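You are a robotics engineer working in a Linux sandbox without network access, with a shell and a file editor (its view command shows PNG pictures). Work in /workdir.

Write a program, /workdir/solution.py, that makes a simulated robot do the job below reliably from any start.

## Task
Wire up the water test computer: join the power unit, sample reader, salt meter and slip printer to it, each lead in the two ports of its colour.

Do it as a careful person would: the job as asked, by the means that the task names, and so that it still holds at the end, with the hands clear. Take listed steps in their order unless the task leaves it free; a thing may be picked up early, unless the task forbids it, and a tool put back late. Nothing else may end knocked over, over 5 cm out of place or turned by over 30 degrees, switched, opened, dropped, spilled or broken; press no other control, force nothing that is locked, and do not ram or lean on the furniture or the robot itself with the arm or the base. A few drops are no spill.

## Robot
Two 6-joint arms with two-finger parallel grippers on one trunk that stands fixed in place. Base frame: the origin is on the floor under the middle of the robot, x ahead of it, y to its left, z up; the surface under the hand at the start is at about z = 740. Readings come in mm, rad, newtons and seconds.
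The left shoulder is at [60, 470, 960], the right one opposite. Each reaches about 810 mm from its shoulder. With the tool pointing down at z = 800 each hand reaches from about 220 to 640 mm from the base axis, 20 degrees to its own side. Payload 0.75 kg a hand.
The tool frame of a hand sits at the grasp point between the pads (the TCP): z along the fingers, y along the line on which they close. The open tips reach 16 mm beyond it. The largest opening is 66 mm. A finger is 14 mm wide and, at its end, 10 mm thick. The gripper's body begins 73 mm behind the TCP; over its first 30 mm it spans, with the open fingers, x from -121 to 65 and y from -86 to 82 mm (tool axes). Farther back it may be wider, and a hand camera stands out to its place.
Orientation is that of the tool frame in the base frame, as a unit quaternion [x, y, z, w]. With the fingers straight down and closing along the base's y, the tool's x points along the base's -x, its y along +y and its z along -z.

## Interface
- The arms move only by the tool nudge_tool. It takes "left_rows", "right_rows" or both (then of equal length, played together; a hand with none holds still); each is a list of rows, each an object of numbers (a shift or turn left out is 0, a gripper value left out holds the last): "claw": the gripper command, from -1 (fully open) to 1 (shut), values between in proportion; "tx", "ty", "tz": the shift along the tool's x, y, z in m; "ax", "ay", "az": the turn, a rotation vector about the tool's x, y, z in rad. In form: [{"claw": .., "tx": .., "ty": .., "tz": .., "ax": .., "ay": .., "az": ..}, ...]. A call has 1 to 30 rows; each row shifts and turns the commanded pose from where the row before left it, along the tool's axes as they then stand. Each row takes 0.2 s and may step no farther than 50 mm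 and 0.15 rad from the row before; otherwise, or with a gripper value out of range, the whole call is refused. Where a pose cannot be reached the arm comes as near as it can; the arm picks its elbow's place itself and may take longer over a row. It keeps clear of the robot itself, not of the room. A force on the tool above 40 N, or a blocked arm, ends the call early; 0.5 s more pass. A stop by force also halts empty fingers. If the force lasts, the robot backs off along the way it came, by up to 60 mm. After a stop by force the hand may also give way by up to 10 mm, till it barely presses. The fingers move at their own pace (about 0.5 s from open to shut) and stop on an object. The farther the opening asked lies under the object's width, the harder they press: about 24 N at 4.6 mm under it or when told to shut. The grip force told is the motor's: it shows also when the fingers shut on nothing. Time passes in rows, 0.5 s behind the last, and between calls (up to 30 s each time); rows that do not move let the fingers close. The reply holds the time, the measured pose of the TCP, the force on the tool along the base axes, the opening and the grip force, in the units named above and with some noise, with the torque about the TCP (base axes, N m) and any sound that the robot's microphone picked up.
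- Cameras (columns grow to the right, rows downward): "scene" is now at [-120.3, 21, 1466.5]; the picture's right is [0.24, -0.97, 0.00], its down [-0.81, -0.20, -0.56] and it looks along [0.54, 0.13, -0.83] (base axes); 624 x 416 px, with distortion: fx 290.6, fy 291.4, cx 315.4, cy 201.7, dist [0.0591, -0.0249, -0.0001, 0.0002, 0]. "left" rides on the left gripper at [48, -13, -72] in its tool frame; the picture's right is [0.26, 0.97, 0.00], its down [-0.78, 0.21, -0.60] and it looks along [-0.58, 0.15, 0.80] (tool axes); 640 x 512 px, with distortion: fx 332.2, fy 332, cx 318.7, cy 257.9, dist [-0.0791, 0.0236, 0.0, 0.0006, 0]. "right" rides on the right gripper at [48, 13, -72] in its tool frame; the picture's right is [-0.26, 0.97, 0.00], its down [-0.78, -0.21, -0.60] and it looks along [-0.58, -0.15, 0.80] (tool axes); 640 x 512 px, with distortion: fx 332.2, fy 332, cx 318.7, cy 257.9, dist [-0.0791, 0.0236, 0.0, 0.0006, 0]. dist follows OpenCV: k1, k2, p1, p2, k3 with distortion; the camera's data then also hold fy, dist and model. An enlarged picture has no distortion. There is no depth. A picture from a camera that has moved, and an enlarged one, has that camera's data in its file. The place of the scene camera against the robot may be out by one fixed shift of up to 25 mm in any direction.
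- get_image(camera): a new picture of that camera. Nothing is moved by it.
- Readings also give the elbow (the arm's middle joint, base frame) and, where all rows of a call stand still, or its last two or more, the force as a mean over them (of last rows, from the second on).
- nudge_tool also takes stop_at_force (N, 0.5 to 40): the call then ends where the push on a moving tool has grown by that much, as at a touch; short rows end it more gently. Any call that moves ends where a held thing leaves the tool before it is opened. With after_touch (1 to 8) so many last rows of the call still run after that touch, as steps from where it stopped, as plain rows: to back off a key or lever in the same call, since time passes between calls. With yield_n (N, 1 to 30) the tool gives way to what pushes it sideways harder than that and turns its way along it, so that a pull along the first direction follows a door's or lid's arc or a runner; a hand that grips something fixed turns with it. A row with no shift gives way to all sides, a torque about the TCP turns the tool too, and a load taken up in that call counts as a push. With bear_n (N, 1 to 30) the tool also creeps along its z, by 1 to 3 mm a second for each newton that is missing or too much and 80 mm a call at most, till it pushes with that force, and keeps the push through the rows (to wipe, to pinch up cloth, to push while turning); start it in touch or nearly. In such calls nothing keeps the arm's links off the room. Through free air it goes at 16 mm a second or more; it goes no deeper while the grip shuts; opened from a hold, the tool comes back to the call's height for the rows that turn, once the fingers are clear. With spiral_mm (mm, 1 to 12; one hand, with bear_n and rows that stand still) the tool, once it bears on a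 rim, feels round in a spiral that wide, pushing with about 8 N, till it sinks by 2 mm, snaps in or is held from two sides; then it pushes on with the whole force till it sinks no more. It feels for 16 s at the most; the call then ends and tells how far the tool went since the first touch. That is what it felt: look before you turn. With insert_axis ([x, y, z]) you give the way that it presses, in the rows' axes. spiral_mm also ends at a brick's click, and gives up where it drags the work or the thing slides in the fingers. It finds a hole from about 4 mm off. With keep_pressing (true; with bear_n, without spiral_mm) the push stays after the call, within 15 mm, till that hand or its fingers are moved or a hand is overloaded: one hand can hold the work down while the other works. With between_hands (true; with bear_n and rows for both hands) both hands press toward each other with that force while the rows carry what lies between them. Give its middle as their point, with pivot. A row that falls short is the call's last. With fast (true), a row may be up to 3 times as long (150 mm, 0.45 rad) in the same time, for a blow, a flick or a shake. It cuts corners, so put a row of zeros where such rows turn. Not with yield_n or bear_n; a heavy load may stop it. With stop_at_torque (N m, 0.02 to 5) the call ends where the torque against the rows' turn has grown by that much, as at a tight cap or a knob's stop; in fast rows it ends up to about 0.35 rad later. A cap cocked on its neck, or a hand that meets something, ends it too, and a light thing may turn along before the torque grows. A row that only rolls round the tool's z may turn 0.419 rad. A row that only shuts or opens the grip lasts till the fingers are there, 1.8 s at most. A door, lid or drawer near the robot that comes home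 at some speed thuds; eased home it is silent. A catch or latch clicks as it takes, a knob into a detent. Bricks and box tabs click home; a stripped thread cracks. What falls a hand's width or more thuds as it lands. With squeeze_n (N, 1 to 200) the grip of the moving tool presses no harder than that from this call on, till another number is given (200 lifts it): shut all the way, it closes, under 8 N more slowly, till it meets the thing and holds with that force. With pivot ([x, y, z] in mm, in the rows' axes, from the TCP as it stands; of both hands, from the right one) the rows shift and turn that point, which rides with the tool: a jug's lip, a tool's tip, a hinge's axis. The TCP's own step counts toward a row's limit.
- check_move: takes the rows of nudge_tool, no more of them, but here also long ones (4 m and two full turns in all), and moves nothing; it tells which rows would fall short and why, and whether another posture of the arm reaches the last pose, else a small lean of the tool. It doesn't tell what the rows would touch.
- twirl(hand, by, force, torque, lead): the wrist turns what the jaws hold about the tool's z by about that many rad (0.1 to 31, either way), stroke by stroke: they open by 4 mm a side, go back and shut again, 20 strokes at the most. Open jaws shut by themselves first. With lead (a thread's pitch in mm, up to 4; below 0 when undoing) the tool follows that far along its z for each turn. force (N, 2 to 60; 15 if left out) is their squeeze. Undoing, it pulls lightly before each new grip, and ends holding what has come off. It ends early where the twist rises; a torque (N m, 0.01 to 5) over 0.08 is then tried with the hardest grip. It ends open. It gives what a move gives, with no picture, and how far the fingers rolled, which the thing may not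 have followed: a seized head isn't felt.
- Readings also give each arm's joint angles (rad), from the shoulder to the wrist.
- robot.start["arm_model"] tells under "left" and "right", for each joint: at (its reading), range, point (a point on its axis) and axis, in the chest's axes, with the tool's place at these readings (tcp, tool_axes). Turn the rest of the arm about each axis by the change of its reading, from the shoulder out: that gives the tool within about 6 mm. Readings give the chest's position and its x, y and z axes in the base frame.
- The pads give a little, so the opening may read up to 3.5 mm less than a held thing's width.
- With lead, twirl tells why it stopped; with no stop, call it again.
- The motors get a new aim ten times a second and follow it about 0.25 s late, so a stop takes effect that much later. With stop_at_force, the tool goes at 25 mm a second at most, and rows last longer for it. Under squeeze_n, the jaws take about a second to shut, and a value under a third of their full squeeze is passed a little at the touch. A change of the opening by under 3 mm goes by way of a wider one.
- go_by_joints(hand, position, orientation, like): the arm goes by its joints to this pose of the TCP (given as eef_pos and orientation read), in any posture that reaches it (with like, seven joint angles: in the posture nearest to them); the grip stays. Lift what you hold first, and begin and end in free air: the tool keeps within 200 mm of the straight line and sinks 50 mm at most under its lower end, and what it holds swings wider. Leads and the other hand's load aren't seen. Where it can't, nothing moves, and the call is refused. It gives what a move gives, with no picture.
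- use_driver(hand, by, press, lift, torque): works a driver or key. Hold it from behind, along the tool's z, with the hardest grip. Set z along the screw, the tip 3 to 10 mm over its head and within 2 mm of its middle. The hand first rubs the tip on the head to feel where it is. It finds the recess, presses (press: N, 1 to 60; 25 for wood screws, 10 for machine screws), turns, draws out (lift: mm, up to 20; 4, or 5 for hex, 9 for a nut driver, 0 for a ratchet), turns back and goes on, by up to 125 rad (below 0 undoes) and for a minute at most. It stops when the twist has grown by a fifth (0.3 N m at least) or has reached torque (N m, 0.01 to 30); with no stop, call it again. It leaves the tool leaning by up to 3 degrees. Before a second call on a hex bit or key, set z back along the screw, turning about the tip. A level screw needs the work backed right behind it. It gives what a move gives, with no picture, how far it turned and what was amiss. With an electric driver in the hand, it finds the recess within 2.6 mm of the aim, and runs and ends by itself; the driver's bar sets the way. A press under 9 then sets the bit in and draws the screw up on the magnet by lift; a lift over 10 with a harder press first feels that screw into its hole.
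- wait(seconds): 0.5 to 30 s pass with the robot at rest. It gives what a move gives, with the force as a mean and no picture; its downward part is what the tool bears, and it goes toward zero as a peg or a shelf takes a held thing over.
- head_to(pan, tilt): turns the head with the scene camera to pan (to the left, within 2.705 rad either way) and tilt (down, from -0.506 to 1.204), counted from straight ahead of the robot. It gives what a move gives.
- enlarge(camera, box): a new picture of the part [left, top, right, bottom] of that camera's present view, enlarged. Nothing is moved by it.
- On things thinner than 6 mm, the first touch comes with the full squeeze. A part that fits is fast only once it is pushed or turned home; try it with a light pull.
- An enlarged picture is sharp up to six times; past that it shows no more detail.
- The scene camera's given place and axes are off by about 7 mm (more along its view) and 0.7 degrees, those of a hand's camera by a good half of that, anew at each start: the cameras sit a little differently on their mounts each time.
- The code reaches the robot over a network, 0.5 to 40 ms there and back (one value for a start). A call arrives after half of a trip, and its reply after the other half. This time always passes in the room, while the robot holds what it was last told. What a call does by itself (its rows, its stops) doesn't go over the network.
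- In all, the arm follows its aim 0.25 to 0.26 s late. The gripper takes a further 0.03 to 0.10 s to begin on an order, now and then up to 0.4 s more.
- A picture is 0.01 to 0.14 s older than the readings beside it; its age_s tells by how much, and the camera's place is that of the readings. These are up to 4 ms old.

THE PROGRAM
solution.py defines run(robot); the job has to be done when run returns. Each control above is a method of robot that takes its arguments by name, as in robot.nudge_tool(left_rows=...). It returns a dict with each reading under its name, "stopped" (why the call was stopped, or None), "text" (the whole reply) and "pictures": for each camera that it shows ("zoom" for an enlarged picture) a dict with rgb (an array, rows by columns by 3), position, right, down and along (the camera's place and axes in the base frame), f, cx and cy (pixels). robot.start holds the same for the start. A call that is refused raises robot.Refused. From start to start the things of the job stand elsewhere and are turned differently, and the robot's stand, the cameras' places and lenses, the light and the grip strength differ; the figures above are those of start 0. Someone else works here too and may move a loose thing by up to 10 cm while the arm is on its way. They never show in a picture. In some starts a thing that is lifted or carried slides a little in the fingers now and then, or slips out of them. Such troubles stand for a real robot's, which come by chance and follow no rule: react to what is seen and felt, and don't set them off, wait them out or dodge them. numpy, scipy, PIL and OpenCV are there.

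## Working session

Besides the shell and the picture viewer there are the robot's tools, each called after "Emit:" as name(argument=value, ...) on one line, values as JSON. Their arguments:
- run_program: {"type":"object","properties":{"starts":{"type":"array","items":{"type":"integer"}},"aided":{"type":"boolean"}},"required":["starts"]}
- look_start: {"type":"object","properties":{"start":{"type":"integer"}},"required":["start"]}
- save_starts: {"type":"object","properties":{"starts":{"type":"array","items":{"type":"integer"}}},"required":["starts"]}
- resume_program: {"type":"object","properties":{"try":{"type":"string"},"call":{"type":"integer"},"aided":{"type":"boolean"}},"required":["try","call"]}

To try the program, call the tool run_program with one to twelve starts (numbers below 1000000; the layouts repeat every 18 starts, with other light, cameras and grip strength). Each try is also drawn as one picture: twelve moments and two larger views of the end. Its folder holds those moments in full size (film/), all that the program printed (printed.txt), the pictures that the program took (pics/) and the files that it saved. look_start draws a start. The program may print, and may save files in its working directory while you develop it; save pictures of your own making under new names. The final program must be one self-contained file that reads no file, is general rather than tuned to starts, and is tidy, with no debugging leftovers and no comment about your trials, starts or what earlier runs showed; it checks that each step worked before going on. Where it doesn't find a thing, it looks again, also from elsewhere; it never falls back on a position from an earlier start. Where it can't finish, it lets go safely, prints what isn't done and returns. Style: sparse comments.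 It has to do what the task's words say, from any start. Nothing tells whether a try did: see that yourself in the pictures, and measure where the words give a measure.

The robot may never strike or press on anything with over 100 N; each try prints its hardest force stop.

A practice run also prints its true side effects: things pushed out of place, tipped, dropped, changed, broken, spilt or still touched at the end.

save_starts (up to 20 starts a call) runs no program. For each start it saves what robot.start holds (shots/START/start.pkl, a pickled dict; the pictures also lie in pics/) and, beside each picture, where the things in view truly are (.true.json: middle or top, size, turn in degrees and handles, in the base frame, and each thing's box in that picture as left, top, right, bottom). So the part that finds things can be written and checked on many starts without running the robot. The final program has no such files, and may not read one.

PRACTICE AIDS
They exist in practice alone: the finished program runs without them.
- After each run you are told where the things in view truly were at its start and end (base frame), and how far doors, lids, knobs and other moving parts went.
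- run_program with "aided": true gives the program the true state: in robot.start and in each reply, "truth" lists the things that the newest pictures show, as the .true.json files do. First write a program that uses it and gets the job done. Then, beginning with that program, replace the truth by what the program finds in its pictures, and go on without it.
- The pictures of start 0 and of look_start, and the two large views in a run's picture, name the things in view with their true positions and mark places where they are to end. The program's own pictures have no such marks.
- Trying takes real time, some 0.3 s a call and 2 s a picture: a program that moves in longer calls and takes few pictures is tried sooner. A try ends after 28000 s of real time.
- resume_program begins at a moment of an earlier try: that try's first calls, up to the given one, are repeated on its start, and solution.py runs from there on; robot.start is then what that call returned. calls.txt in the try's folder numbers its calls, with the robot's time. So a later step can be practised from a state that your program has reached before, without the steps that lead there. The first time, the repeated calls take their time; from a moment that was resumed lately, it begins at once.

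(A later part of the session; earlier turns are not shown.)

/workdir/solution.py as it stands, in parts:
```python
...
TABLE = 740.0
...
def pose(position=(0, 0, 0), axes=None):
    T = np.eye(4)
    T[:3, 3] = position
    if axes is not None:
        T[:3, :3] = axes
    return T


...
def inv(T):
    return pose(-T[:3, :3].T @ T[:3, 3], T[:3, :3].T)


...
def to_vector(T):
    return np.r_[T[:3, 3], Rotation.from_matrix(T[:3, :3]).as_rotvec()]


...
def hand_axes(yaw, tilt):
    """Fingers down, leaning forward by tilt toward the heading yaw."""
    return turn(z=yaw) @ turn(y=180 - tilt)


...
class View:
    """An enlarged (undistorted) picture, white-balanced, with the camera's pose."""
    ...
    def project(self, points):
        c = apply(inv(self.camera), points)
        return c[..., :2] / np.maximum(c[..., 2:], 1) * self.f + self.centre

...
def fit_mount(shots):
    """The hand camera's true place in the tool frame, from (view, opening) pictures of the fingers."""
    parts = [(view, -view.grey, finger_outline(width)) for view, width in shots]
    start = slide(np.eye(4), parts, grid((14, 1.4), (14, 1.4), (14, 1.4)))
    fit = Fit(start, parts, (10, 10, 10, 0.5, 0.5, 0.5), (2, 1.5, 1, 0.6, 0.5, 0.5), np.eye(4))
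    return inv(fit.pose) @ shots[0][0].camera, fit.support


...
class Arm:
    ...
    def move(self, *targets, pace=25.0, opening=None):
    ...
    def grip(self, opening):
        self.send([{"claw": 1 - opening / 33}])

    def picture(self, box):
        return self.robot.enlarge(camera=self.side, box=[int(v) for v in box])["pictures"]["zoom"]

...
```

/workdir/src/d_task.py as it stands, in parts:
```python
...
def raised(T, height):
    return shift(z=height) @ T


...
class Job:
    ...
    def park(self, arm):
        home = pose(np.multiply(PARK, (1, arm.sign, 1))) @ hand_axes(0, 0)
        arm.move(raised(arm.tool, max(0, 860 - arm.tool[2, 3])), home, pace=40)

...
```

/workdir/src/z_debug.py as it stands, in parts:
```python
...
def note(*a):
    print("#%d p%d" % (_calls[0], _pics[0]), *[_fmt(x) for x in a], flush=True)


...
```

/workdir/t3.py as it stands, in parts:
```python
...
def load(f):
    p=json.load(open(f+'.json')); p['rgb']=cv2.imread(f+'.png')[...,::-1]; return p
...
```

```bash
cd /workdir && cat src/d_task.py src/z_debug.py lib.py mont.py
```

```text
PARK = (290, 480, 980)
CRUISE = 835.0


def grasp_frame(tilt):
    """The tool's pose in the plug's frame."""
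    return shift(-1, 0, -3.5) @ hand_axes(0, tilt) @ shift(z=-16)


def raised(T, height):
    return shift(z=height) @ T


def level(T):
    return pose(T[:3, 3]) @ turn(z=heading(T))


class Job:
    def __init__(self, robot):
        self.robot = robot
        self.arms = [Arm(robot, side) for side in ("left", "right")]
        self.ports = {}

    def park(self, arm):
        home = pose(np.multiply(PARK, (1, arm.sign, 1))) @ hand_axes(0, 0)
        arm.move(raised(arm.tool, max(0, 860 - arm.tool[2, 3])), home, pace=40)

    def travel(self, arm, target, opening=None):
        over = raised(target, max(0, CRUISE - target[2, 3]))
        arm.move(raised(arm.tool, max(0, CRUISE - arm.tool[2, 3])), over, target, pace=35, opening=opening)

    def scene_views(self):
        views = []
        whole = View(self.robot.get_image(camera="scene")["pictures"]["scene"])
        for y in (390, 30, -330):
            middle = whole.project([400, y, TABLE])
            box = np.r_[middle - (84, 56), middle + (84, 56)]
            views.append(View(self.robot.enlarge(camera="scene", box=[int(v) for v in box])["pictures"]["zoom"]))
        return views

    def survey_plugs(self, views, colour):
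        ys, xs = np.array(sorted((T[1, 3], T[0, 3]) for pair in self.ports.values() for T in pair)).T
        allowed = lambda p: 200 < p[0] < np.interp(p[1], ys, xs) - 12 and ys[0] - 150 < p[1] < ys[-1] + 200
        return distinct(sum((search_plugs(v, colour, allowed) for v in views), []), 20)

    def sight_port(self, arm, colour, guess):
        stand = lambda T: level(T) @ shift(-75, 0, 25) @ hand_axes(0, 20)
        self.travel(arm, stand(guess), opening=66)
        fit = fit_port(arm.look(guess[:3, 3], 60), colour, guess, 32, (25, 25, 25, 5, 5, 8))
        note("port", arm.side, colour, to_vector(inv(guess) @ fit.pose), fit.support, fit.count)
        return fit.pose

    def pick(self, arm, colour, guess, tilt):
        self.travel(arm, raised(guess @ grasp_frame(tilt), 55), opening=44)
        view = arm.look(guess[:3, 3], 70)
        found = search_plugs(view, colour, lambda p: np.linalg.norm(p - guess[:3, 3]) < 60, guess[:3, 3])
        plug = fit_plug(view, colour, found[0][1]).pose
        note("plug", colour, found[0][0], to_vector(inv(guess) @ plug))
        arm.move(raised(level(plug) @ grasp_frame(tilt), 22), opening=34)
        fit = fit_plug(arm.look(plug[:3, 3], 34), colour, level(plug), (3, 3, 3, 3, 3, 4))
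        note("plug2", to_vector(inv(plug) @ fit.pose), fit.support)
        plug = fit.pose
        target = level(plug) @ grasp_frame(tilt)
        arm.move(raised(target, 3))
        for _ in range(3):
            miss = arm.tool[:3, 3] - target[:3, 3]
            note("miss", miss)
            if miss[2] < 1 and np.linalg.norm(miss) < 3:
                break
            arm.move(target)
        held = inv(arm.tool) @ plug
        arm.grip(0)
        note("grip", arm.width, arm.reply["left_finger_force"], arm.reply["stopped"])
        arm.move(raised(arm.tool, 45))
        fit = self.fit_held(arm, colour, held)
        note("held", to_vector(inv(held) @ inv(arm.tool) @ fit.pose), to_vector(grasp_frame(tilt) @ inv(arm.tool) @ fit.pose), fit.support, fit.count, fit.doubt)
        return inv(arm.tool) @ fit.pose

    def fit_held(self, arm, colour, held):
        pitch = np.degrees(np.arctan2(held[2, 0], -held[0, 0]))
        expected = arm.tool @ pose(held[:3, 3] * [1, 0, 1]) @ turn(y=180 + pitch)
        view = arm.look(expected[:3, 3], 30)
        parts = [(view, view.tint(colour), plug_outline(colour))]
        return Fit(expected, parts, (3, 0.5, 3, 1, 4, 1), (3, 2, 1.2, 0.8, 0.5, 0.5))

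    def insert(self, arm, colour, held, port):
        nose = held @ shift(BODY[0] + PIN[colour][0])
        def at(gap):
            aim = port
            if colour not in FLAT_PINS:
                aim = port @ turn(x=-np.degrees(np.arctan2(port[2, 1], port[2, 2])))
            return aim @ shift(-gap) @ inv(nose)
        self.travel(arm, at(40))
        for gap in (22, 12, 5, 3):
            view = arm.look(port[:3, 3], 32)
            view.hide_plug(arm.tool @ held, colour)
            fit = fit_port(view, colour, port, 6, (4, 4, 4, 2, 2, 2))
            note("near", to_vector(inv(port) @ fit.pose), fit.support, fit.count, "tip", to_vector(inv(fit.pose) @ arm.tool @ nose))
            port = fit.pose
            arm.move(at(gap))
        note("tip", to_vector(inv(port) @ arm.tool @ nose), arm.force)
        if MODE[0] == "plain":
            for gap in (-2, -6, -10, -14, -18):
                arm.drive([arm.aim(at(gap))[0]] if gap == -2 else [shift(*(4 * port[:3, 0])) @ arm.command], pace=2)
                note("push", gap, to_vector(inv(port) @ arm.tool @ nose), arm.force, extra(arm.reply))
        else:
            arm.send([{}] * 5, bear_n=12, spiral_mm=3, insert_axis=(arm.tool[:3, :3].T @ port[:3, 0]).tolist())
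            note("spiral", to_vector(inv(port) @ arm.tool @ nose), arm.force, extra(arm.reply))
        fit = self.fit_held(arm, colour, held)
        note("held", to_vector(inv(held) @ inv(arm.tool) @ fit.pose), fit.support, fit.count)
        arm.drive([arm.tool])
        arm.grip(32)
        note("let go", to_vector(inv(port) @ arm.tool @ nose), arm.force, extra(arm.reply))
        arm.move(raised(arm.tool, 30))
        view = arm.look(port[:3, 3], 45)
        fit = fit_plug(view, colour, port @ shift(-BODY[0]))
        note("seat", to_vector(inv(port @ shift(-BODY[0])) @ fit.pose), fit.support)

    def run(self):
        for arm in self.arms:
            arm.move(pose((300, 400 * arm.sign, 930)) @ hand_axes(0, -15), pace=40)
            note("calibration", arm.calibrate())
            self.park(arm)
        self.robot.head_to(pan=0.03, tilt=0.95)
        views = self.scene_views()
        for colour in COLOURS:
            self.ports[colour] = sorted((T for _, T in distinct(sum((search_ports(v, colour) for v in views), []), 20)[:2]), key=lambda T: -T[1, 3])
        for colour, k, side, mode in (("blue", 0, 0, "plain"), ("black", 1, 0, "spiral"), ("red", 1, 1, "plain"), ("yellow", 1, 1, "spiral")):
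            MODE[0] = mode
            arm = self.arms[side]
            plugs = sorted((T for _, T in self.survey_plugs(self.scene_views(), colour)[:2]), key=lambda T: -T[1, 3])
            port = self.sight_port(arm, colour, self.ports[colour][k])
            held = self.pick(arm, colour, plugs[k], 20)
            self.insert(arm, colour, held, port)
            self.park(arm)
        self.scene_views()


MODE = [0]


def run(robot):
    Job(robot).run()


import os, pickle, time
np.set_printoptions(suppress=True, linewidth=200, precision=1)
_calls = [0]; _pics = [0]


def _fmt(a):
    if isinstance(a, np.ndarray):
        if a.shape == (4, 4): return "<%d %d %d y%d>" % (*a[:3, 3], heading(a))
        if a.shape == (6,) and np.abs(a[3:]).max() < 3.2 and not getattr(a, "raw", 0): a = a * [1, 1, 1, 57.3, 57.3, 57.3]
        return "[" + " ".join("%.1f" % v for v in a.ravel()) + "]"
    if isinstance(a, (float, np.floating)): return "%.2f" % a
    if isinstance(a, (list, tuple)): return "(" + ", ".join(_fmt(x) for x in a) + ")"
    return str(a)


def note(*a):
    print("#%d p%d" % (_calls[0], _pics[0]), *[_fmt(x) for x in a], flush=True)


def extra(r):
    return [l for l in r["text"].split("\n") if not l.startswith(("left", "right", "chest", "head", "clock"))]


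_fit = Fit.__init__; _last = []
def _fit2(self, start, parts, *a, **k):
    _fit(self, start, parts, *a, **k)
    view = parts[0][0]
    if getattr(view, "number", None) is None: return
    img = getattr(view, "drawn", None)
    if img is None:
        img = view.drawn = (255 * (np.clip(view.rgb[..., ::-1], 0, 255) / 255) ** 0.75).astype(np.uint8).copy()
    img = img.copy()
    for v, _, o in parts:
        if v is view:
            px = v.project(apply(self.pose, o(v, self.pose)[0]))
            for p, s in zip(px, v.shows(px)):
                cv2.circle(img, tuple(np.clip(p * 4, -1e5, 1e5).astype(int).tolist()), 5, (0, 255, 0) if s else (255, 0, 255), -1, shift=2)
    cv2.putText(img, "p%d s%.2f" % (view.number, self.support), (5, 25), 0, 0.8, (0, 255, 255), 2)
    cv2.imwrite("dbg/%03d.jpg" % view.number, img)
Fit.__init__ = _fit2

_look = Arm.look
def _look2(self, *a, **k):
    v = _look(self, *a, **k); _pics[0] += 1; v.number = _pics[0]
    cv2.imwrite("dbg/%03d.jpg" % v.number, np.clip(v.rgb[..., ::-1], 0, 255).astype(np.uint8))
    pickle.dump(dict(pic=_last[0], camera=v.camera, tool=self.tool, width=self.width, side=self.side), open("dbg/%03d.pkl" % v.number, "wb"))
    return v
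Arm.look = _look2


class _Robot:
    def __init__(self, r): self.r = r; self.start = r.start; self.Refused = r.Refused
    def __getattr__(self, n):
        f = getattr(self.r, n)
        def g(**k):
            _calls[0] += 1
            out = f(**k)
            if n == "enlarge": _last[:] = [out["pictures"]["zoom"]]
            if n in ("nudge_tool", "go_by_joints", "wait") and extra(out): note("!!", extra(out))
            return out
        return g


_run = run
def run(robot):
    os.makedirs("dbg", exist_ok=True)
    import sys
    out = sys.stdout; sys.stdout = open("log.txt", "w")
    try: _run(_Robot(robot))
    finally:
        sys.stdout.close(); sys.stdout = out
        print("".join(l for l in open("log.txt") if not l.startswith("#"))[-600:])
import glob, pickle
for f in sorted(glob.glob('/workdir/src/[a-c]_*.py')): exec(open(f).read())
from mont import mont
np.set_printoptions(suppress=True, linewidth=200, precision=2)
def draw(view,T,outlines,img=None,col=(0,255,0),gamma=0.75):
    if img is None: img=(255*(np.clip(view.rgb[...,::-1],0,255)/255)**gamma).astype(np.uint8).copy()
    for o in outlines:
        P,n=o(view,T); px=view.project(apply(T,P))
        for p,s in zip(px,view.shows(px)): cv2.circle(img,tuple(np.clip(p*4,-1e5,1e5).astype(int)),5,col if s else (255,0,255),-1,shift=2)
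    return img
import sys, cv2, numpy as np
def mont(out, files, cols=2, scale=1.0, rot=False):
    ims=[cv2.imread(f) if isinstance(f,str) else f for f in files]
    H=max(i.shape[0] for i in ims); W=max(i.shape[1] for i in ims)
    ims=[cv2.copyMakeBorder(i,0,H-i.shape[0],0,W-i.shape[1],cv2.BORDER_CONSTANT) for i in ims]
    while len(ims)%cols: ims.append(np.zeros_like(ims[0]))
    m=np.vstack([np.hstack(ims[j:j+cols]) for j in range(0,len(ims),cols)])
    if scale!=1: m=cv2.resize(m,None,fx=scale,fy=scale,interpolation=cv2.INTER_AREA if scale<1 else cv2.INTER_CUBIC)
    cv2.imwrite(out,m)
if __name__=='__main__':
    mont('v/m.png',sys.argv[3:],int(sys.argv[1]),float(sys.argv[2]))
```

```bash
cd /workdir && ls runs runs/009_start0 && cat runs/009_start0/log.txt | cut -c1-260 && cat shots/0/pics/*scene*.true.json | head -c 5000
```

```text
runs:
002_start0
003_start0
004_start0
005_start0
007_start0
007_start10
007_start15
008_start10
009_start0

runs/009_start0:
calls.txt
dbg
film
film.png
log.txt
pics
printed.txt
solution.py
#5 p0 calibration 0.98
#11 p0 calibration 0.47
#23 p1 port left blue [-12.9 26.7 -1.7 -0.2 1.3 3.0] 0.97 152
#25 p2 plug blue 0.82 [-21.8 7.3 -0.1 -2.3 1.7 2.3]
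#27 p3 plug2 [2.7 1.3 0.8 -0.4 -0.2 -0.3] 0.98
#28 p3 miss [-3.2 -2.2 3.0]
#29 p3 miss [-1.0 -0.4 -1.1]
#30 p3 grip 17.10 23.70 None
#32 p4 held [1.8 -0.8 1.4 1.9 -0.7 -0.2] [2.6 -0.1 2.4 -0.3 0.7 -0.5] 0.97 58 [0.5 0.1 0.5 42.5 63.8 16.1]
#34 p5 near [1.7 0.8 0.3 0.1 -0.2 0.2] 0.97 138 tip [-37.4 -2.2 1.9 -0.4 -0.5 -0.2]
#36 p6 near [0.1 -1.2 0.6 -0.2 0.2 -0.5] 0.97 108 tip [-20.7 1.0 -1.4 0.1 -0.6 0.5]
#38 p7 near [-0.7 -1.1 0.1 -0.0 0.2 -0.1] 0.97 102 tip [-11.2 1.8 -1.9 0.0 -0.7 0.1]
#40 p8 near [-0.2 -0.5 0.1 -0.1 -0.2 0.0] 0.99 74 tip [-4.7 0.8 -1.1 -0.1 0.1 -0.1]
#41 p8 tip [-3.0 1.4 -0.5 0.1 -0.0 -0.2] [-11.1 5.3 2.0]
#42 p8 push -2 [1.9 0.0 -0.4 -0.0 0.2 0.3] [-13.5 6.2 2.9] ()
#43 p8 push -6 [3.5 0.0 -0.3 -0.1 0.3 0.4] [-16.7 7.4 4.8] ()
#44 p8 push -10 [6.1 -1.0 -0.4 -0.0 0.6 0.2] [-22.3 6.5 7.5] ()
#45 p8 !! (heard: snap)
#45 p8 push -14 [10.0 -1.6 -0.5 0.1 0.6 0.3] [-21.1 6.5 6.2] (heard: snap)
#46 p8 push -18 [10.4 -1.7 -0.8 0.2 1.0 0.2] [-30.1 8.4 12.4] ()
#47 p9 held [0.1 0.1 -0.3 0.1 -0.6 0.3] 0.90 59
#49 p9 let go [10.4 -2.5 -1.0 -0.3 1.0 0.5] [4.8 -2.2 2.1] ()
#51 p10 seat [0.0 -2.4 -0.7 -0.4 1.0 0.4] 0.97
#58 p11 port left black [-11.1 25.1 -2.1 -0.0 1.5 3.2] 0.95 114
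#60 p12 plug black 0.78 [3.3 26.9 -6.0 7.5 -0.2 3.3]
#62 p13 plug2 [0.3 -1.2 3.4 -6.6 -0.7 -0.0] 0.87
#63 p13 miss [0.3 -0.8 2.7]
#64 p13 miss [0.8 -0.8 -0.3]
#65 p13 grip 17.00 24.00 None
#67 p14 held [-0.5 -0.9 1.5 -0.9 1.4 -0.0] [-0.9 0.2 1.7 0.1 0.4 -0.0] 0.88 59 [0.5 0.1 0.4 41.3 61.0 24.2]
#69 p15 near [1.2 0.5 0.4 0.0 0.0 0.1] 0.95 107 tip [-39.9 -1.5 -0.7 -0.1 -0.1 -0.2]
#71 p16 near [0.0 -1.4 0.1 0.0 -0.1 -0.1] 0.94 87 tip [-24.8 1.1 -3.5 0.1 0.3 0.3]
#73 p17 near [-0.9 -0.8 0.6 -0.0 0.7 -0.7] 0.96 67 tip [-12.9 1.2 -2.4 0.0 -0.4 1.0]
#75 p18 near [-0.0 -0.5 -0.1 -0.0 0.2 -0.2] 0.95 58 tip [-6.3 0.8 -1.5 -0.3 0.1 0.0]
#76 p18 tip [-3.9 -0.3 0.0 0.1 0.0 -0.3] [-12.5 10.2 2.3]
#77 p18 !! (the left tool went since the first touch: [4.7, -0.1, 0.0], heard: snap, stopped in row 5 (left hand): it sank and bears again, or is held from two sides; the commanded pose is now the measured one)
#77 p18 spiral [11.4 -1.5 -0.8 0.5 0.9 -0.5] [-1.4 1.3 1.1] (the left tool went since the first touch: [4.7, -0.1, 0.0], heard: snap, stopped in row 5 (left hand): it sank and bears again, or is held from two sides; the commanded pose is now the measured one)
#78 p19 held [1.2 0.1 -1.1 -0.1 1.7 0.2] 0.58 61
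#80 p19 let go [11.7 -1.2 -0.6 0.6 0.7 -0.4] [2.7 -2.4 1.3] ()
#82 p20 seat [3.0 -1.3 -6.9 -0.2 1.2 0.3] 0.72
#89 p21 port right red [-10.2 9.8 -1.9 -0.0 -0.8 -1.2] 0.94 114
#91 p22 plug red 0.75 [-10.5 9.7 -2.4 1.3 -0.1 -0.4]
#93 p23 plug2 [-1.7 -1.4 -0.4 0.9 0.2 0.2] 0.97
#94 p23 miss [0.7 2.5 5.2]
#95 p23 miss [0.7 2.3 1.9]
#96 p23 miss [0.7 2.4 1.7]
#98 p23 grip 16.80 0.00 None
#100 p24 held [-1.6 0.9 2.0 -2.4 3.1 0.5] [-2.0 -1.5 0.4 -0.3 3.7 0.2] 0.59 84 [0.5 0.2 0.5 41.8 75.0 29.6]
#102 p25 near [-2.3 -1.0 -0.1 -0.0 -0.0 0.2] 0.93 77 tip [-38.6 -6.9 -4.9 -1.0 0.4 -0.6]
#104 p26 near [-0.0 0.8 0.4 0.0 0.2 0.7] 0.93 73 tip [-22.0 -1.3 -1.3 0.2 -0.2 -1.1]
#106 p27 near [0.1 0.1 -0.2 0.0 0.4 0.3] 0.96 66 tip [-11.4 -0.1 -1.4 -0.2 -0.5 -0.3]
#108 p28 near [0.0 0.3 -0.1 0.0 0.2 0.0] 0.96 53 tip [-5.0 0.8 -0.5 -0.0 -0.5 -0.2]
#109 p28 tip [-2.7 0.4 -1.2 0.0 0.3 0.1] [-12.2 -9.9 4.2]
#110 p28 push -2 [2.3 0.5 -0.6 -0.2 0.1 0.2] [-12.6 -9.3 3.3] ()
#111 p28 push -6 [3.5 0.7 -0.8 -0.4 0.2 0.2] [-14.4 -10.6 3.8] ()
#112 p28 push -10 [7.2 0.7 -0.3 -0.4 0.2 0.3] [-16.8 -10.7 4.5] ()
#113 p28 push -14 [9.2 0.6 -0.7 -0.5 0.4 -0.1] [-21.9 -13.6 7.5] ()
#114 p28 push -18 [12.6 0.7 -0.7 -0.5 0.6 -0.2] [-22.6 -12.9 9.6] ()
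#115 p29 held [-1.4 0.6 1.2 0.3 2.5 0.6] 0.49 59
#117 p29 let go [11.8 1.2 -0.8 -0.3 0.8 -0.4] [-3.7 -3.9 1.1] ()
#119 p30 seat [0.3 1.1 -0.8 -0.4 -0.5 -0.7] 0.84
#126 p31 port right yellow [-8.0 6.2 -0.5 1.3 -1.7 1.3] 0.97 166
#128 p32 plug yellow 0.78 [-8.5 19.6 -2.5 1.2 0.5 1.3]
#130 p33 plug2 [-0.1 -0.8 -1.3 0.6 -0.2 -0.1] 0.98
#131 p33 miss [1.9 0.3 4.4]
#132 p33 miss [0.6 0.2 2.1]
#133 p33 miss [0.6 0.4 2.1]
#135 p33 grip 16.80 0.10 None
#137 p34 held [0.1 -1.5 1.3 -2.3 0.1 0.5] [-0.6 -2.1 -0.9 -0.4 0.8 0.3] 0.83 87 [0.3 0.1 0.4 38.2 60.6 18.9]
#139 p35 near [-1.5 -0.5 0.9 0.1 0.1 0.1] 0.96 166 tip [-40.5 4.4 0.8 0.1 0.1 -0.2]
#141 p36 near [0.2 0.1 -0.2 0.1 0.3 0.2] 0.97 126 tip [-24.3 -0.1 -1.4 0.3 0.0 -0.1]
#143 p37 near [0.2 -0.0 0.0 0.0 0.4 0.3] 0.96 100 tip [-13.2 0.1 -1.8 0.3 -0.4 -0.5]
#145 p38 near [-0.1 0.2 -0.3 0.1 0.5 -0.1] 0.97 86 tip [-5.5 -0.5 -1.7 0.1 -0.2 0.2]
#146 p38 tip [-2.6 -0.1 -1.5 0.0 -0.1 0.0] [-12.3 -4.1 3.4]
#147 p38 !! (the right tool went since the first touch: [6.0, 0.5, 0.5], heard: snap, stopped in row 5 (right hand): it sank and bears again, or is held from two sides; the commanded pose is now the measured one)
#147 p38 spiral [13.4 0.4 -1.5 0.1 1.1 -0.6] [2.8 2.0 5.2] (the right tool went since the first touch: [6.0, 0.5, 0.5], heard: snap, stopped in row 5 (right hand): it sank and bears again, or is held from two sides; the commanded pose is now the measured one)
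#148 p39 held [-1.4 1.8 1.2 0.4 1.8 0.3] 0.46 60
#150 p39 let go [13.8 1.2 -1.2 -0.0 1.0 -0.1] [5.6 3.5 -0.4] ()
#152 p40 seat [3.7 1.7 -3.1 -0.4 1.9 -1.0] 0.74
{"time_s": 0.0, "things": [{"name": "blue lead", "centre": [258.0, 400.0, 743.0], "corners": [[190.0, 372.0, 740.0], [315.0, 289.0, 747.0], [379.0, 429.0, 747.0], [240.0, 471.0, 742.0]], "top_z": 748.0, "box": [202, 172, 268, 220]}, {"name": "blue plug", "centre": [399.0, 420.0, 747.0], "size": [18.0, 15.0, 49.0], "yaw": -115.0, "tilt": 90, "foot_top_z": [740.0, 755.0], "box": [232, 163, 245, 173]}, {"name": "blue plug", "centre": [335.0, 280.0, 747.0], "size": [18.0, 15.0, 49.0], "yaw": -115.0, "tilt": 90, "foot_top_z": [740.0, 755.0], "box": [267, 186, 280, 198]}, {"name": "black lead", "centre": [325.0, 88.0, 743.0], "corners": [[258.0, 120.0, 742.0], [307.0, 16.0, 742.0], [448.0, 67.0, 747.0], [375.0, 200.0, 747.0]], "top_z": 748.0, "box": [301, 177, 359, 228]}, {"name": "black plug", "centre": [395.0, 211.0, 747.0], "size": [18.0, 15.0, 50.0], "yaw": -60.0, "tilt": 90, "foot_top_z": [740.0, 755.0], "box": [296, 175, 303, 187]}, {"name": "black plug", "centre": [469.0, 77.0, 747.0], "size": [18.0, 15.0, 50.0], "yaw": -66.0, "tilt": 90, "foot_top_z": [740.0, 755.0], "box": [342, 165, 349, 177]}, {"name": "yellow lead", "centre": [286.0, 43.0, 744.0], "corners": [[220.0, 74.0, 744.0], [260.0, -26.0, 742.0], [400.0, -7.0, 747.0], [362.0, 142.0, 747.0]], "top_z": 748.0, "box": [318, 194, 373, 244]}, {"name": "yellow plug", "centre": [386.0, 149.0, 747.0], "size": [18.0, 15.0, 53.0], "yaw": -75.0, "tilt": 90, "foot_top_z": [740.0, 755.0], "box": [315, 180, 321, 194]}, {"name": "yellow plug", "centre": [424.0, -1.0, 747.0], "size": [18.0, 15.0, 53.0], "yaw": -76.0, "tilt": 90, "foot_top_z": [740.0, 755.0], "box": [365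, 180, 371, 194]}, {"name": "red lead", "centre": [306.0, -227.0, 743.0], "corners": [[248.0, -183.0, 742.0], [266.0, -288.0, 742.0], [401.0, -307.0, 747.0], [406.0, -153.0, 747.0]], "top_z": 748.0, "box": [414, 202, 473, 262]}, {"name": "red plug", "centre": [431.0, -154.0, 747.0], "size": [18.0, 15.0, 54.0], "yaw": -92.0, "tilt": 90, "foot_top_z": [740.0, 755.0], "box": [414, 188, 422, 202]}, {"name": "red plug", "centre": [426.0, -308.0, 747.0], "size": [18.0, 15.0, 54.0], "yaw": -92.0, "tilt": 90, "foot_top_z": [740.0, 755.0], "box": [468, 198, 476, 213]}, {"name": "sample reader", "centre": [578.0, 295.0, 791.0], "size": [150.0, 150.0, 103.0], "yaw": -90.0, "tilt": 0, "foot_top_z": [740.0, 843.0], "box": [260, 102, 316, 156]}, {"name": "salt meter", "centre": [605.0, -172.0, 780.0], "size": [120.0, 150.0, 80.0], "yaw": -90.0, "tilt": 0, "foot_top_z": [740.0, 820.0], "box": [407, 126, 454, 175]}, {"name": "test computer", "centre": [605.0, 50.0, 877.0], "size": [270.0, 150.0, 274.0], "yaw": -90.0, "tilt": 0, "foot_top_z": [740.0, 1014.0], "box": [319, 50, 426, 166]}]}
```

View /workdir/start0/pics/000_scene.png

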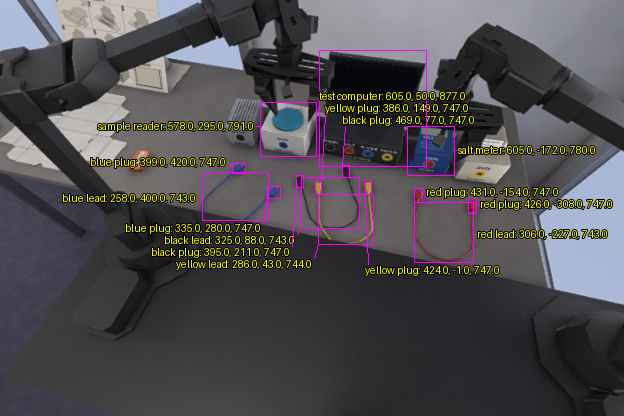

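```bash
cd /workdir && ls runs/009_start0/pics | tail -12; ls runs/009_start0/film; f=$(ls runs/009_start0/pics/*zoom*.png | tail -3); python3 mont.py 2 0.9 $f; tail -5 runs/009_start0/calls.txt | cut -c1-200
```

```text
169_zoom.json
169_zoom.png
173_zoom.json
173_zoom.png
176_scene.json
176_scene.png
177_zoom.json
177_zoom.png
178_zoom.json
178_zoom.png
179_zoom.json
179_zoom.png
00_0s.png
01_15s.png
02_26s.png
03_42s.png
04_54s.png
05_65s.png
06_81s.png
07_90s.png
08_107s.png
09_126s.png
10_140s.png
11_150s.png
153 150.0 s nudge_tool
154 150.1 s get_image
155 150.1 s enlarge
156 150.2 s enlarge
157 150.3 s enlarge
```

View /workdir/v/m.png

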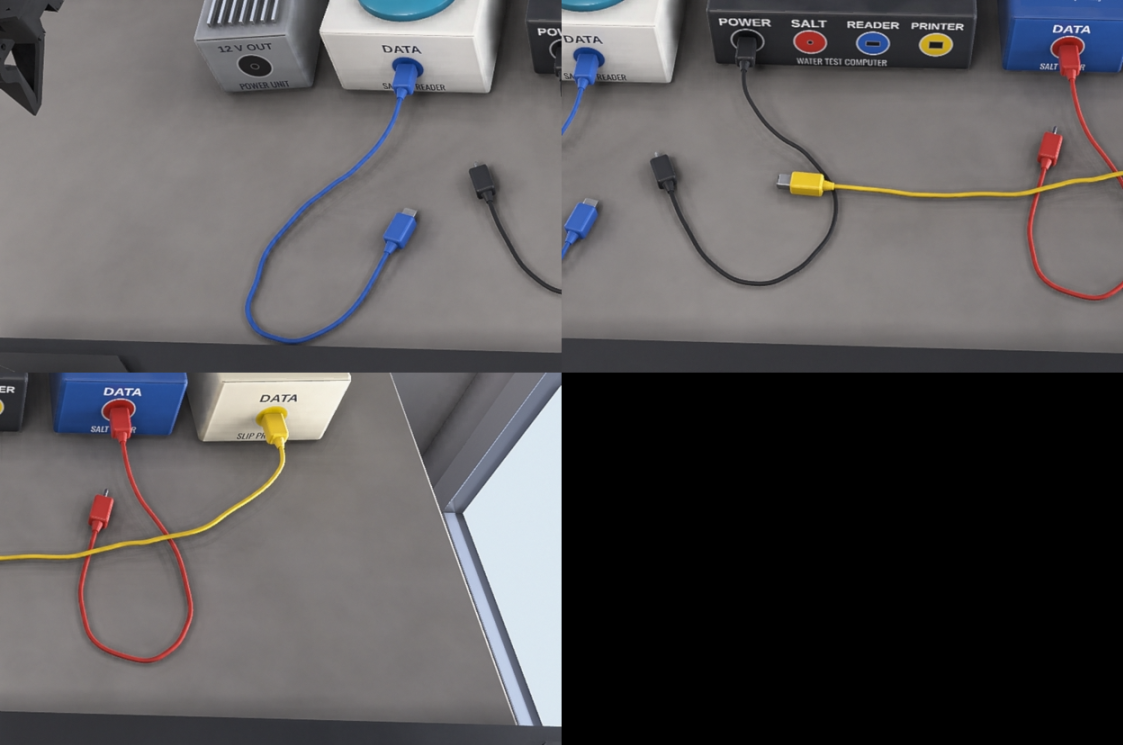

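```bash
cd /workdir && python3 - <<'E'
import json,glob,pickle
for s in range(18):
    T={}
    seen=set()
    for f in glob.glob(f'shots/{s}/pics/*.true.json'):
        for t in json.load(open(f))['things']:
            k=(t['name'],tuple(t['centre']))
            if k in seen or 'lead' in t['name']: continue
            seen.add(k); T.setdefault(t['name'],[]).append(t)
    o=f'{s:2d} '
    c=T.get('test computer',[None])[0]
    if c: o+='C(%d,%d,%d) '%(c['centre'][0]-75,c['centre'][1],c['yaw']+90)
    for col in ('blue','black','yellow','red'):
        o+=col[:3]+':'+' '.join('(%d,%d,%d)'%(t['centre'][0],t['centre'][1],t['yaw']+90) for t in sorted(T.get(col+' plug',[]),key=lambda t:-t['centre'][1]))+' '
    print(o)
E
python3 mont.py 2 0.8 runs/009_start0/film/0[3-6]*.png
```

```text
 0 C(530,50,0) blu:(399,420,-25) (335,280,-25) bla:(395,211,30) (469,77,24) yel:(386,149,15) (424,-1,14) red:(431,-154,-2) (426,-308,-2) 
 1 C(471,98,-1) blu:(396,491,-10) (370,339,-10) bla:(391,155,8) (418,4,8) yel:(397,51,-17) (349,-96,-18) red:(415,-139,-4) (403,-293,-4) 
 2 C(477,9,0) blu:(324,399,5) (336,246,5) bla:(367,87,-6) (351,-66,-5) yel:(388,-16,-9) (363,-168,-9) red:(370,-227,1) (373,-381,1) 
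 3 C(506,-49,-2) blu:(381,331,22) (385,180,16) bla:(473,142,-5) (457,-11,-6) yel:(378,18,19) (427,-128,19) red:(398,-300,23) (459,-442,23) 
 4 C(514,51,4) blu:(489,494,-10) (463,342,-10) bla:(450,213,-15) (410,64,-15) yel:(454,-4,-12) (422,-154,-12) red:(444,-237,0) (444,-391,0) 
 5 C(523,47,2) blu:(382,443,4) (392,289,4) bla:(479,265,-30) (403,131,-30) yel:(404,25,10) (432,-127,10) red:(414,-183,10) (440,-335,10) 
 6 C(515,48,5) blu:(389,363,0) (389,209,1) bla:(464,236,-18) (417,90,-18) yel:(452,41,2) (457,-113,2) red:(396,-178,2) (400,-332,2) 
 7 C(430,0,0) blu:(367,282,5) (380,129,5) bla:(294,154,-6) (291,-2,-7) yel:(364,28,-36) (272,-95,-37) red:(249,-212,-7) (230,-364,-7) 
 8 C(473,-1,2) blu:(334,309,-7) (316,156,-7) bla:(428,194,-31) (348,62,-31) yel:(341,-31,16) (382,-180,16) red:(289,-142,3) (297,-296,3) 
 9 C(562,102,6) blu:(430,505,12) (461,354,12) bla:(422,249,30) (498,116,29) yel:(502,67,-7) (486,-86,-6) red:(444,-152,8) (466,-305,8) 
10 C(530,1,0) blu:(461,439,0) (461,285,0) bla:(463,191,-18) (417,45,-18) yel:(427,-29,9) (452,-181,9) red:(367,-242,15) (407,-391,15) 
11 C(509,52,-1) blu:(388,411,-30) (311,277,-30) bla:(412,237,-9) (386,85,-9) yel:(454,8,-14) (416,-141,-14) red:(439,-225,6) (455,-378,6) 
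12 C(524,-49,2) blu:(339,241,0) (338,87,0) bla:(440,115,-34) (351,-12,-32) yel:(427,-95,-14) (389,-244,-14) red:(415,-180,10) (441,-331,10) 
13 C(476,6,1) blu:(368,417,1) (370,263,1) bla:(402,142,-23) (326,7,-22) yel:(379,81,-20) (324,-63,-21) red:(420,-119,-17) (375,-266,-17) 
14 C(522,102,-3) blu:(406,479,11) (435,327,11) bla:(391,185,-1) (386,31,-5) yel:(442,100,2) (449,-54,3) red:(378,-165,29) (453,-300,29) 
15 C(522,96,0) blu:(376,490,-6) (360,337,-6) bla:(414,151,24) (475,10,23) yel:(422,68,-10) (390,-77,-9) red:(468,-116,-12) (436,-266,-12) 
16 C(505,53,2) blu:(414,303,-27) (346,166,-27) bla:(422,230,-3) (415,76,-3) yel:(435,20,-7) (416,-133,-7) red:(336,-208,28) (408,-344,28) 
17 C(525,109,0) blu:(380,490,11) (409,339,11) bla:(434,283,-5) (419,130,-5) yel:(433,69,-16) (380,-84,-16) red:(467,-79,-14) (430,-228,-14) 
```

View /workdir/v/m.png

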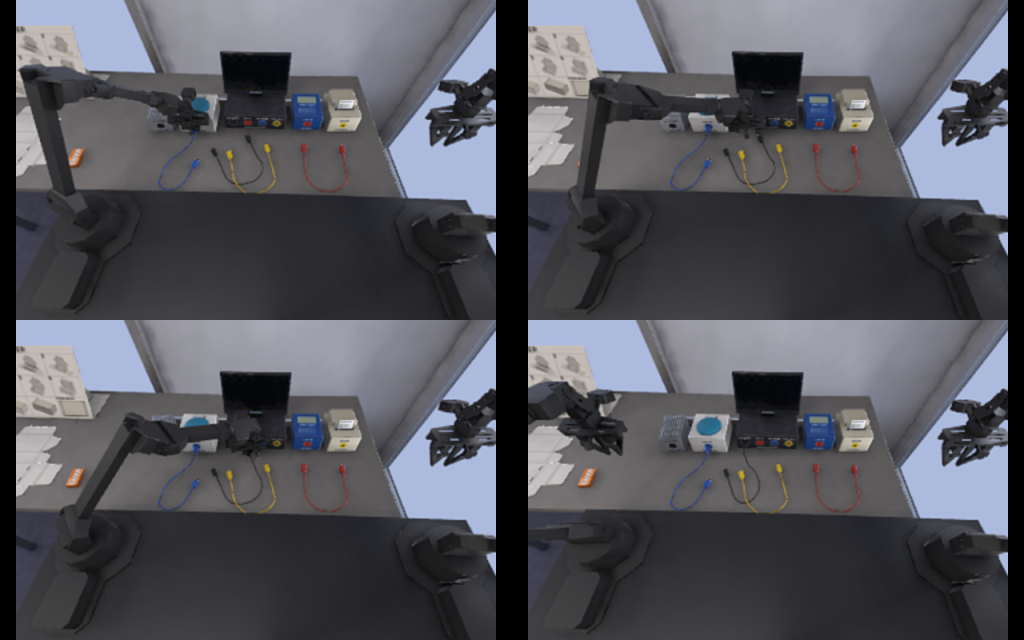

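```bash
cd /workdir && ls runs/009_start0/pics | head -20; cat runs/009_start0/pics/$(ls runs/009_start0/pics | grep zoom.json | head -1); f=$(ls runs/009_start0/pics/*zoom*.png | head -4); python3 mont.py 2 0.8 $f; python3 - <<'E'
import json,glob
S={}
for s in range(18):
    for f in glob.glob(f'/workdir/shots/{s}/pics/*.true.json'):
        for t in json.load(open(f))['things']:
            if 'size' in t: S.setdefault(t['name'],set()).add((tuple(t['size']),tuple(t['foot_top_z'])))
for k,v in S.items(): print(k,sorted(v)[:5],len(v))
E
```

```text
000_left.json
000_left.png
000_right.json
000_right.png
000_scene.json
000_scene.png
003_zoom.json
003_zoom.png
005_zoom.json
005_zoom.png
010_zoom.json
010_zoom.png
012_zoom.json
012_zoom.png
016_scene.json
016_scene.png
017_zoom.json
017_zoom.png
018_zoom.json
018_zoom.png
{"position": [269.6, 386.1, 1017.9], "right": [-0.2503, 0.9675, 0.0367], "down": [0.8917, 0.2156, 0.3981], "along": [0.3772, 0.1323, -0.9166], "f": 507.8, "cx": 318.2, "cy": 285.3, "age_s": 0.025}blue plug [((18.0, 15.0, 49.0), (740.0, 755.0))] 1
black plug [((18.0, 15.0, 50.0), (740.0, 755.0))] 1
yellow plug [((18.0, 15.0, 53.0), (740.0, 755.0)), ((18.0, 15.0, 53.0), (740.0, 756.0))] 2
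red plug [((18.0, 15.0, 54.0), (740.0, 755.0))] 1
sample reader [((150.0, 150.0, 103.0), (740.0, 843.0))] 1
salt meter [((120.0, 150.0, 80.0), (740.0, 820.0))] 1
test computer [((270.0, 150.0, 274.0), (740.0, 1014.0))] 1
power unit [((90.0, 150.0, 86.0), (740.0, 826.0))] 1
slip printer [((125.0, 150.0, 130.0), (740.0, 870.0))] 1
```

View /workdir/v/m.png

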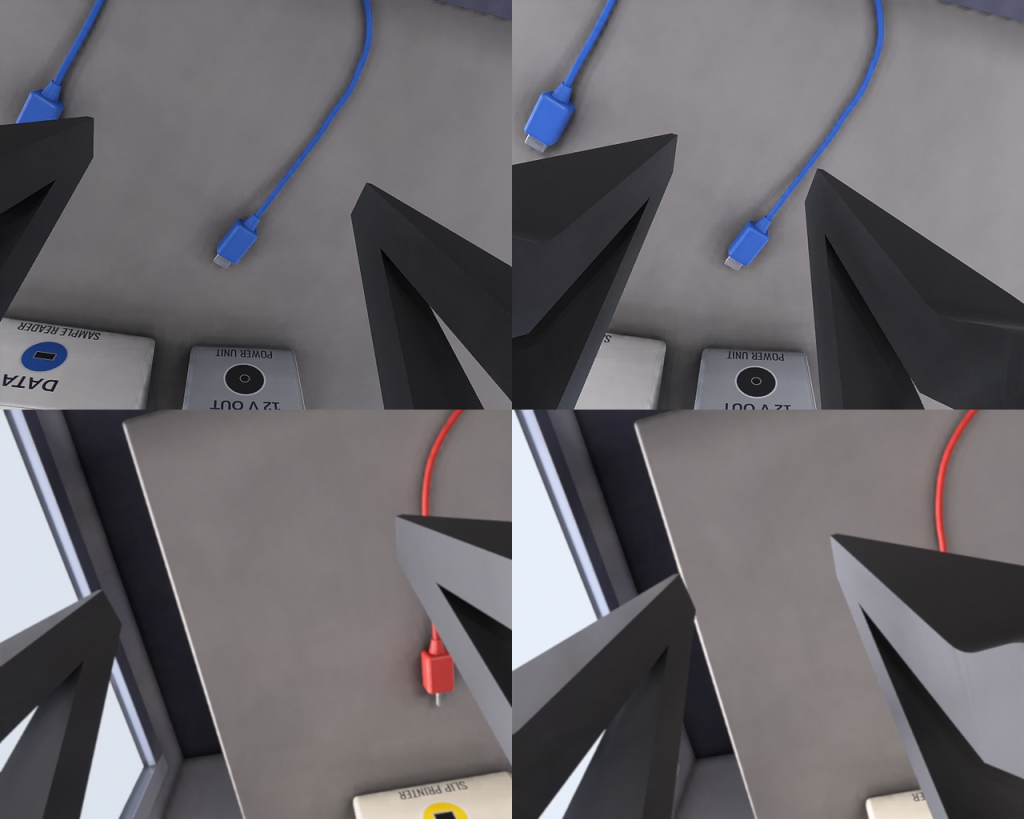

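```bash
cd /workdir && cp src/d_task.py d_task_v1.py && cat > /tmp/exp.py <<'E'

import pickle, time
def run(robot):
    job = Job(robot)
    P = {"cal": [], "start": {k: v for k, v in robot.start.items() if k != "pictures"}}
    for arm in job.arms: job.park(arm)
    robot.head_to(pan=0.03, tilt=0.95)
    whole = robot.get_image(camera="scene")["pictures"]["scene"]; P["whole"] = whole
    P["tiles"] = []
    for y in (390, 30, -330):
        middle = View(whole).project([400, y, TABLE])
        P["tiles"].append(robot.enlarge(camera="scene", box=[int(v) for v in np.r_[middle - (84, 56), middle + (84, 56)]])["pictures"]["zoom"])
    arm = job.arms[1]
    for name, T in [("ok", pose((400, -200, 760)) @ hand_axes(0, 20)), ("far", pose((500, 150, 790)) @ hand_axes(0, 20))] + [
            ("near%d_%d" % (x, t), pose((x, -364, 760)) @ hand_axes(0, t)) for x in (200, 230, 260, 290) for t in (-15, 0, 20)]:
        rows = []
        last = arm.command
        for target in (raised(T, 80), T):
            step = to_vector(inv(last) @ target) / [1000, 1000, 1000, 1, 1, 1]
            rows.append(dict(zip(("tx", "ty", "tz", "ax", "ay", "az"), step.tolist()))); last = target
        r = robot.check_move(right_rows=rows)
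        note(name, list(r.keys()) if name == "ok" else "", r["text"], r.get("stopped"))
    for arm in job.arms:
        for y, yaw, tilt in ((200, 0, -10), (200, 50, -10), (200, -50, -10)):
            arm.move(pose((330, y * arm.sign, 900)) @ hand_axes(yaw, tilt), pace=40)
            shots = []
            for opening in (66, 34):
                arm.grip(opening)
                pic = arm.picture((120, 80, 520, 400))
                view = View(pic)
                view.camera = shots[0][0].camera if shots else inv(arm.tool) @ view.given
                shots.append((view, arm.width))
                P["cal"].append((arm.side, yaw, pic, arm.tool, arm.width))
            t = time.process_time()
            mount, support = fit_mount(shots)
            note(arm.side, yaw, to_vector(inv(shots[0][0].camera) @ mount), support, time.process_time() - t)
        job.park(arm)
    pickle.dump(P, open("P.pkl", "wb"))
E
cat src/[a-d]_*.py /tmp/exp.py src/z_debug.py > solution.py
```

```text
(no output)
```

Emit:
run_program(starts=[7,15,18])

```text
start 7: the program ran to its end; ended at 50 s after 53 calls; force stops 0; side effects: none; picture: runs/010_start7/film.png
truly, at the start (base frame, mm): blue lead middle [254.0, 195.0, 743.0]; blue plug middle [367.0, 282.0, 747.0], turned -85.0 degrees; blue plug middle [380.0, 129.0, 747.0], turned -85.0 degrees; black lead middle [173.0, 86.0, 744.0]; black plug middle [294.0, 154.0, 748.0], turned -96.0 degrees; black plug middle [291.0, -2.0, 747.0], turned -97.0 degrees; yellow lead middle [220.0, 39.0, 743.0]; yellow plug middle [364.0, 28.0, 747.0], turned -126.0 degrees; yellow plug middle [272.0, -95.0, 747.0], turned -127.0 degrees; red lead middle [118.0, -272.0, 739.0]; red plug middle [249.0, -212.0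, 747.0], turned -97.0 degrees; red plug middle [230.0, -364.0, 747.0], turned -97.0 degrees; test computer middle [505.0, 0.0, 877.0], turned -90.0 degrees; sample reader middle [492.0, 248.0, 791.0], turned -87.0 degrees; salt meter middle [490.0, -231.0, 780.0], turned -95.0 degrees; power unit middle [493.0, 399.0, 783.0], turned -91.0 degrees
truly, at the end (base frame, mm): blue lead middle [254.0, 195.0, 743.0]; blue plug middle [367.0, 282.0, 747.0], turned -85.0 degrees; blue plug middle [380.0, 129.0, 747.0], turned -85.0 degrees; black lead middle [173.0, 86.0, 744.0]; black plug middle [294.0, 154.0, 748.0], turned -96.0 degrees; black plug middle [291.0, -2.0, 747.0], turned -97.0 degrees; yellow lead middle [220.0, 39.0, 743.0]; yellow plug middle [364.0, 28.0, 747.0], turned -126.0 degrees; yellow plug middle [272.0, -95.0, 747.0], turned -127.0 degrees; red lead middle [118.0, -272.0, 739.0]; red plug middle [249.0, -212.0, 747.0], turned -97.0 degrees; red plug middle [230.0, -364.0, 747.0], turned -97.0 degrees; slip printer middle [496.0, -382.0, 805.0], turned -93.0 degrees; power unit middle [493.0, 399.0, 783.0], turned -91.0 degrees; reagent tablet box middle [250.0, 690.0, 748.0], turned 7.0 degrees; sample reader middle [492.0, 248.0, 791.0], turned -87.0 degrees

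start 15: the program ran to its end; ended at 50 s after 53 calls; force stops 0; side effects: none; picture: runs/010_start15/film.png
truly, at the start (base frame, mm): blue lead middle [248.0, 426.0, 742.0]; blue plug middle [376.0, 490.0, 747.0], turned -96.0 degrees; blue plug middle [360.0, 337.0, 747.0], turned -96.0 degrees; black lead middle [336.0, 28.0, 743.0]; black plug middle [414.0, 151.0, 747.0], turned -66.0 degrees; black plug middle [475.0, 10.0, 747.0], turned -67.0 degrees; yellow lead middle [285.0, 17.0, 744.0]; yellow plug middle [422.0, 68.0, 747.0], turned -100.0 degrees; yellow plug middle [390.0, -77.0, 747.0], turned -99.0 degrees; red lead middle [332.0, -165.0, 743.0]; red plug middle [468.0, -116.0, 747.0], turned -102.0 degrees; red plug middle [436.0, -266.0, 747.0], turned -102.0 degrees; sample reader middle [600.0, 328.0, 791.0], turned -93.0 degrees; test computer middle [597.0, 96.0, 877.0], turned -90.0 degrees; salt meter middle [605.0, -122.0, 780.0], turned -90.0 degrees
truly, at the end (base frame, mm): blue lead middle [248.0, 426.0, 742.0]; blue plug middle [376.0, 490.0, 747.0], turned -96.0 degrees; blue plug middle [360.0, 337.0, 747.0], turned -96.0 degrees; black lead middle [336.0, 28.0, 743.0]; black plug middle [414.0, 151.0, 747.0], turned -66.0 degrees; black plug middle [475.0, 10.0, 747.0], turned -67.0 degrees; yellow lead middle [285.0, 17.0, 744.0]; yellow plug middle [422.0, 68.0, 747.0], turned -100.0 degrees; yellow plug middle [390.0, -77.0, 747.0], turned -99.0 degrees; red lead middle [332.0, -165.0, 743.0]; red plug middle [468.0, -116.0, 747.0], turned -102.0 degrees; red plug middle [436.0, -266.0, 747.0], turned -102.0 degrees; power unit middle [588.0, 478.0, 783.0], turned -87.0 degrees; reagent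 tablet box middle [350.0, 790.0, 748.0], turned 7.0 degrees; sample reader middle [600.0, 328.0, 791.0], turned -93.0 degrees; slip printer middle [598.0, -278.0, 805.0], turned -96.0 degrees

start 18: the program ran to its end; ended at 51 s after 53 calls; force stops 0; side effects: none; picture: runs/010_start18/film.png
truly, at the start (base frame, mm): blue lead middle [258.0, 400.0, 743.0]; blue plug middle [399.0, 420.0, 747.0], turned -115.0 degrees; blue plug middle [335.0, 280.0, 747.0], turned -115.0 degrees; black lead middle [325.0, 88.0, 743.0]; black plug middle [395.0, 211.0, 747.0], turned -60.0 degrees; black plug middle [469.0, 77.0, 747.0], turned -66.0 degrees; yellow lead middle [286.0, 43.0, 744.0]; yellow plug middle [386.0, 149.0, 747.0], turned -75.0 degrees; yellow plug middle [424.0, -1.0, 747.0], turned -76.0 degrees; red lead middle [306.0, -227.0, 743.0]; red plug middle [431.0, -154.0, 747.0], turned -92.0 degrees; red plug middle [426.0, -308.0, 747.0], turned -92.0 degrees; sample reader middle [578.0, 295.0, 791.0], turned -90.0 degrees; test computer middle [605.0, 50.0, 877.0], turned -90.0 degrees
truly, at the end (base frame, mm): blue lead middle [258.0, 400.0, 743.0]; blue plug middle [399.0, 420.0, 747.0], turned -115.0 degrees; blue plug middle [335.0, 280.0, 747.0], turned -115.0 degrees; black lead middle [325.0, 88.0, 743.0]; black plug middle [395.0, 211.0, 747.0], turned -60.0 degrees; black plug middle [469.0, 77.0, 747.0], turned -66.0 degrees; yellow lead middle [286.0, 43.0, 744.0]; yellow plug middle [386.0, 149.0, 747.0], turned -75.0 degrees; yellow plug middle [424.0, -1.0, 747.0], turned -76.0 degrees; red lead middle [306.0, -227.0, 743.0]; red plug middle [431.0, -154.0, 747.0], turned -92.0 degrees; red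 plug middle [426.0, -308.0, 747.0], turned -92.0 degrees; power unit middle [575.0, 454.0, 783.0], turned -83.0 degrees; reagent tablet box middle [350.0, 740.0, 748.0], turned 7.0 degrees; sample reader middle [578.0, 295.0, 791.0], turned -90.0 degrees; slip printer middle [601.0, -317.0, 805.0], turned -87.0 degrees
```

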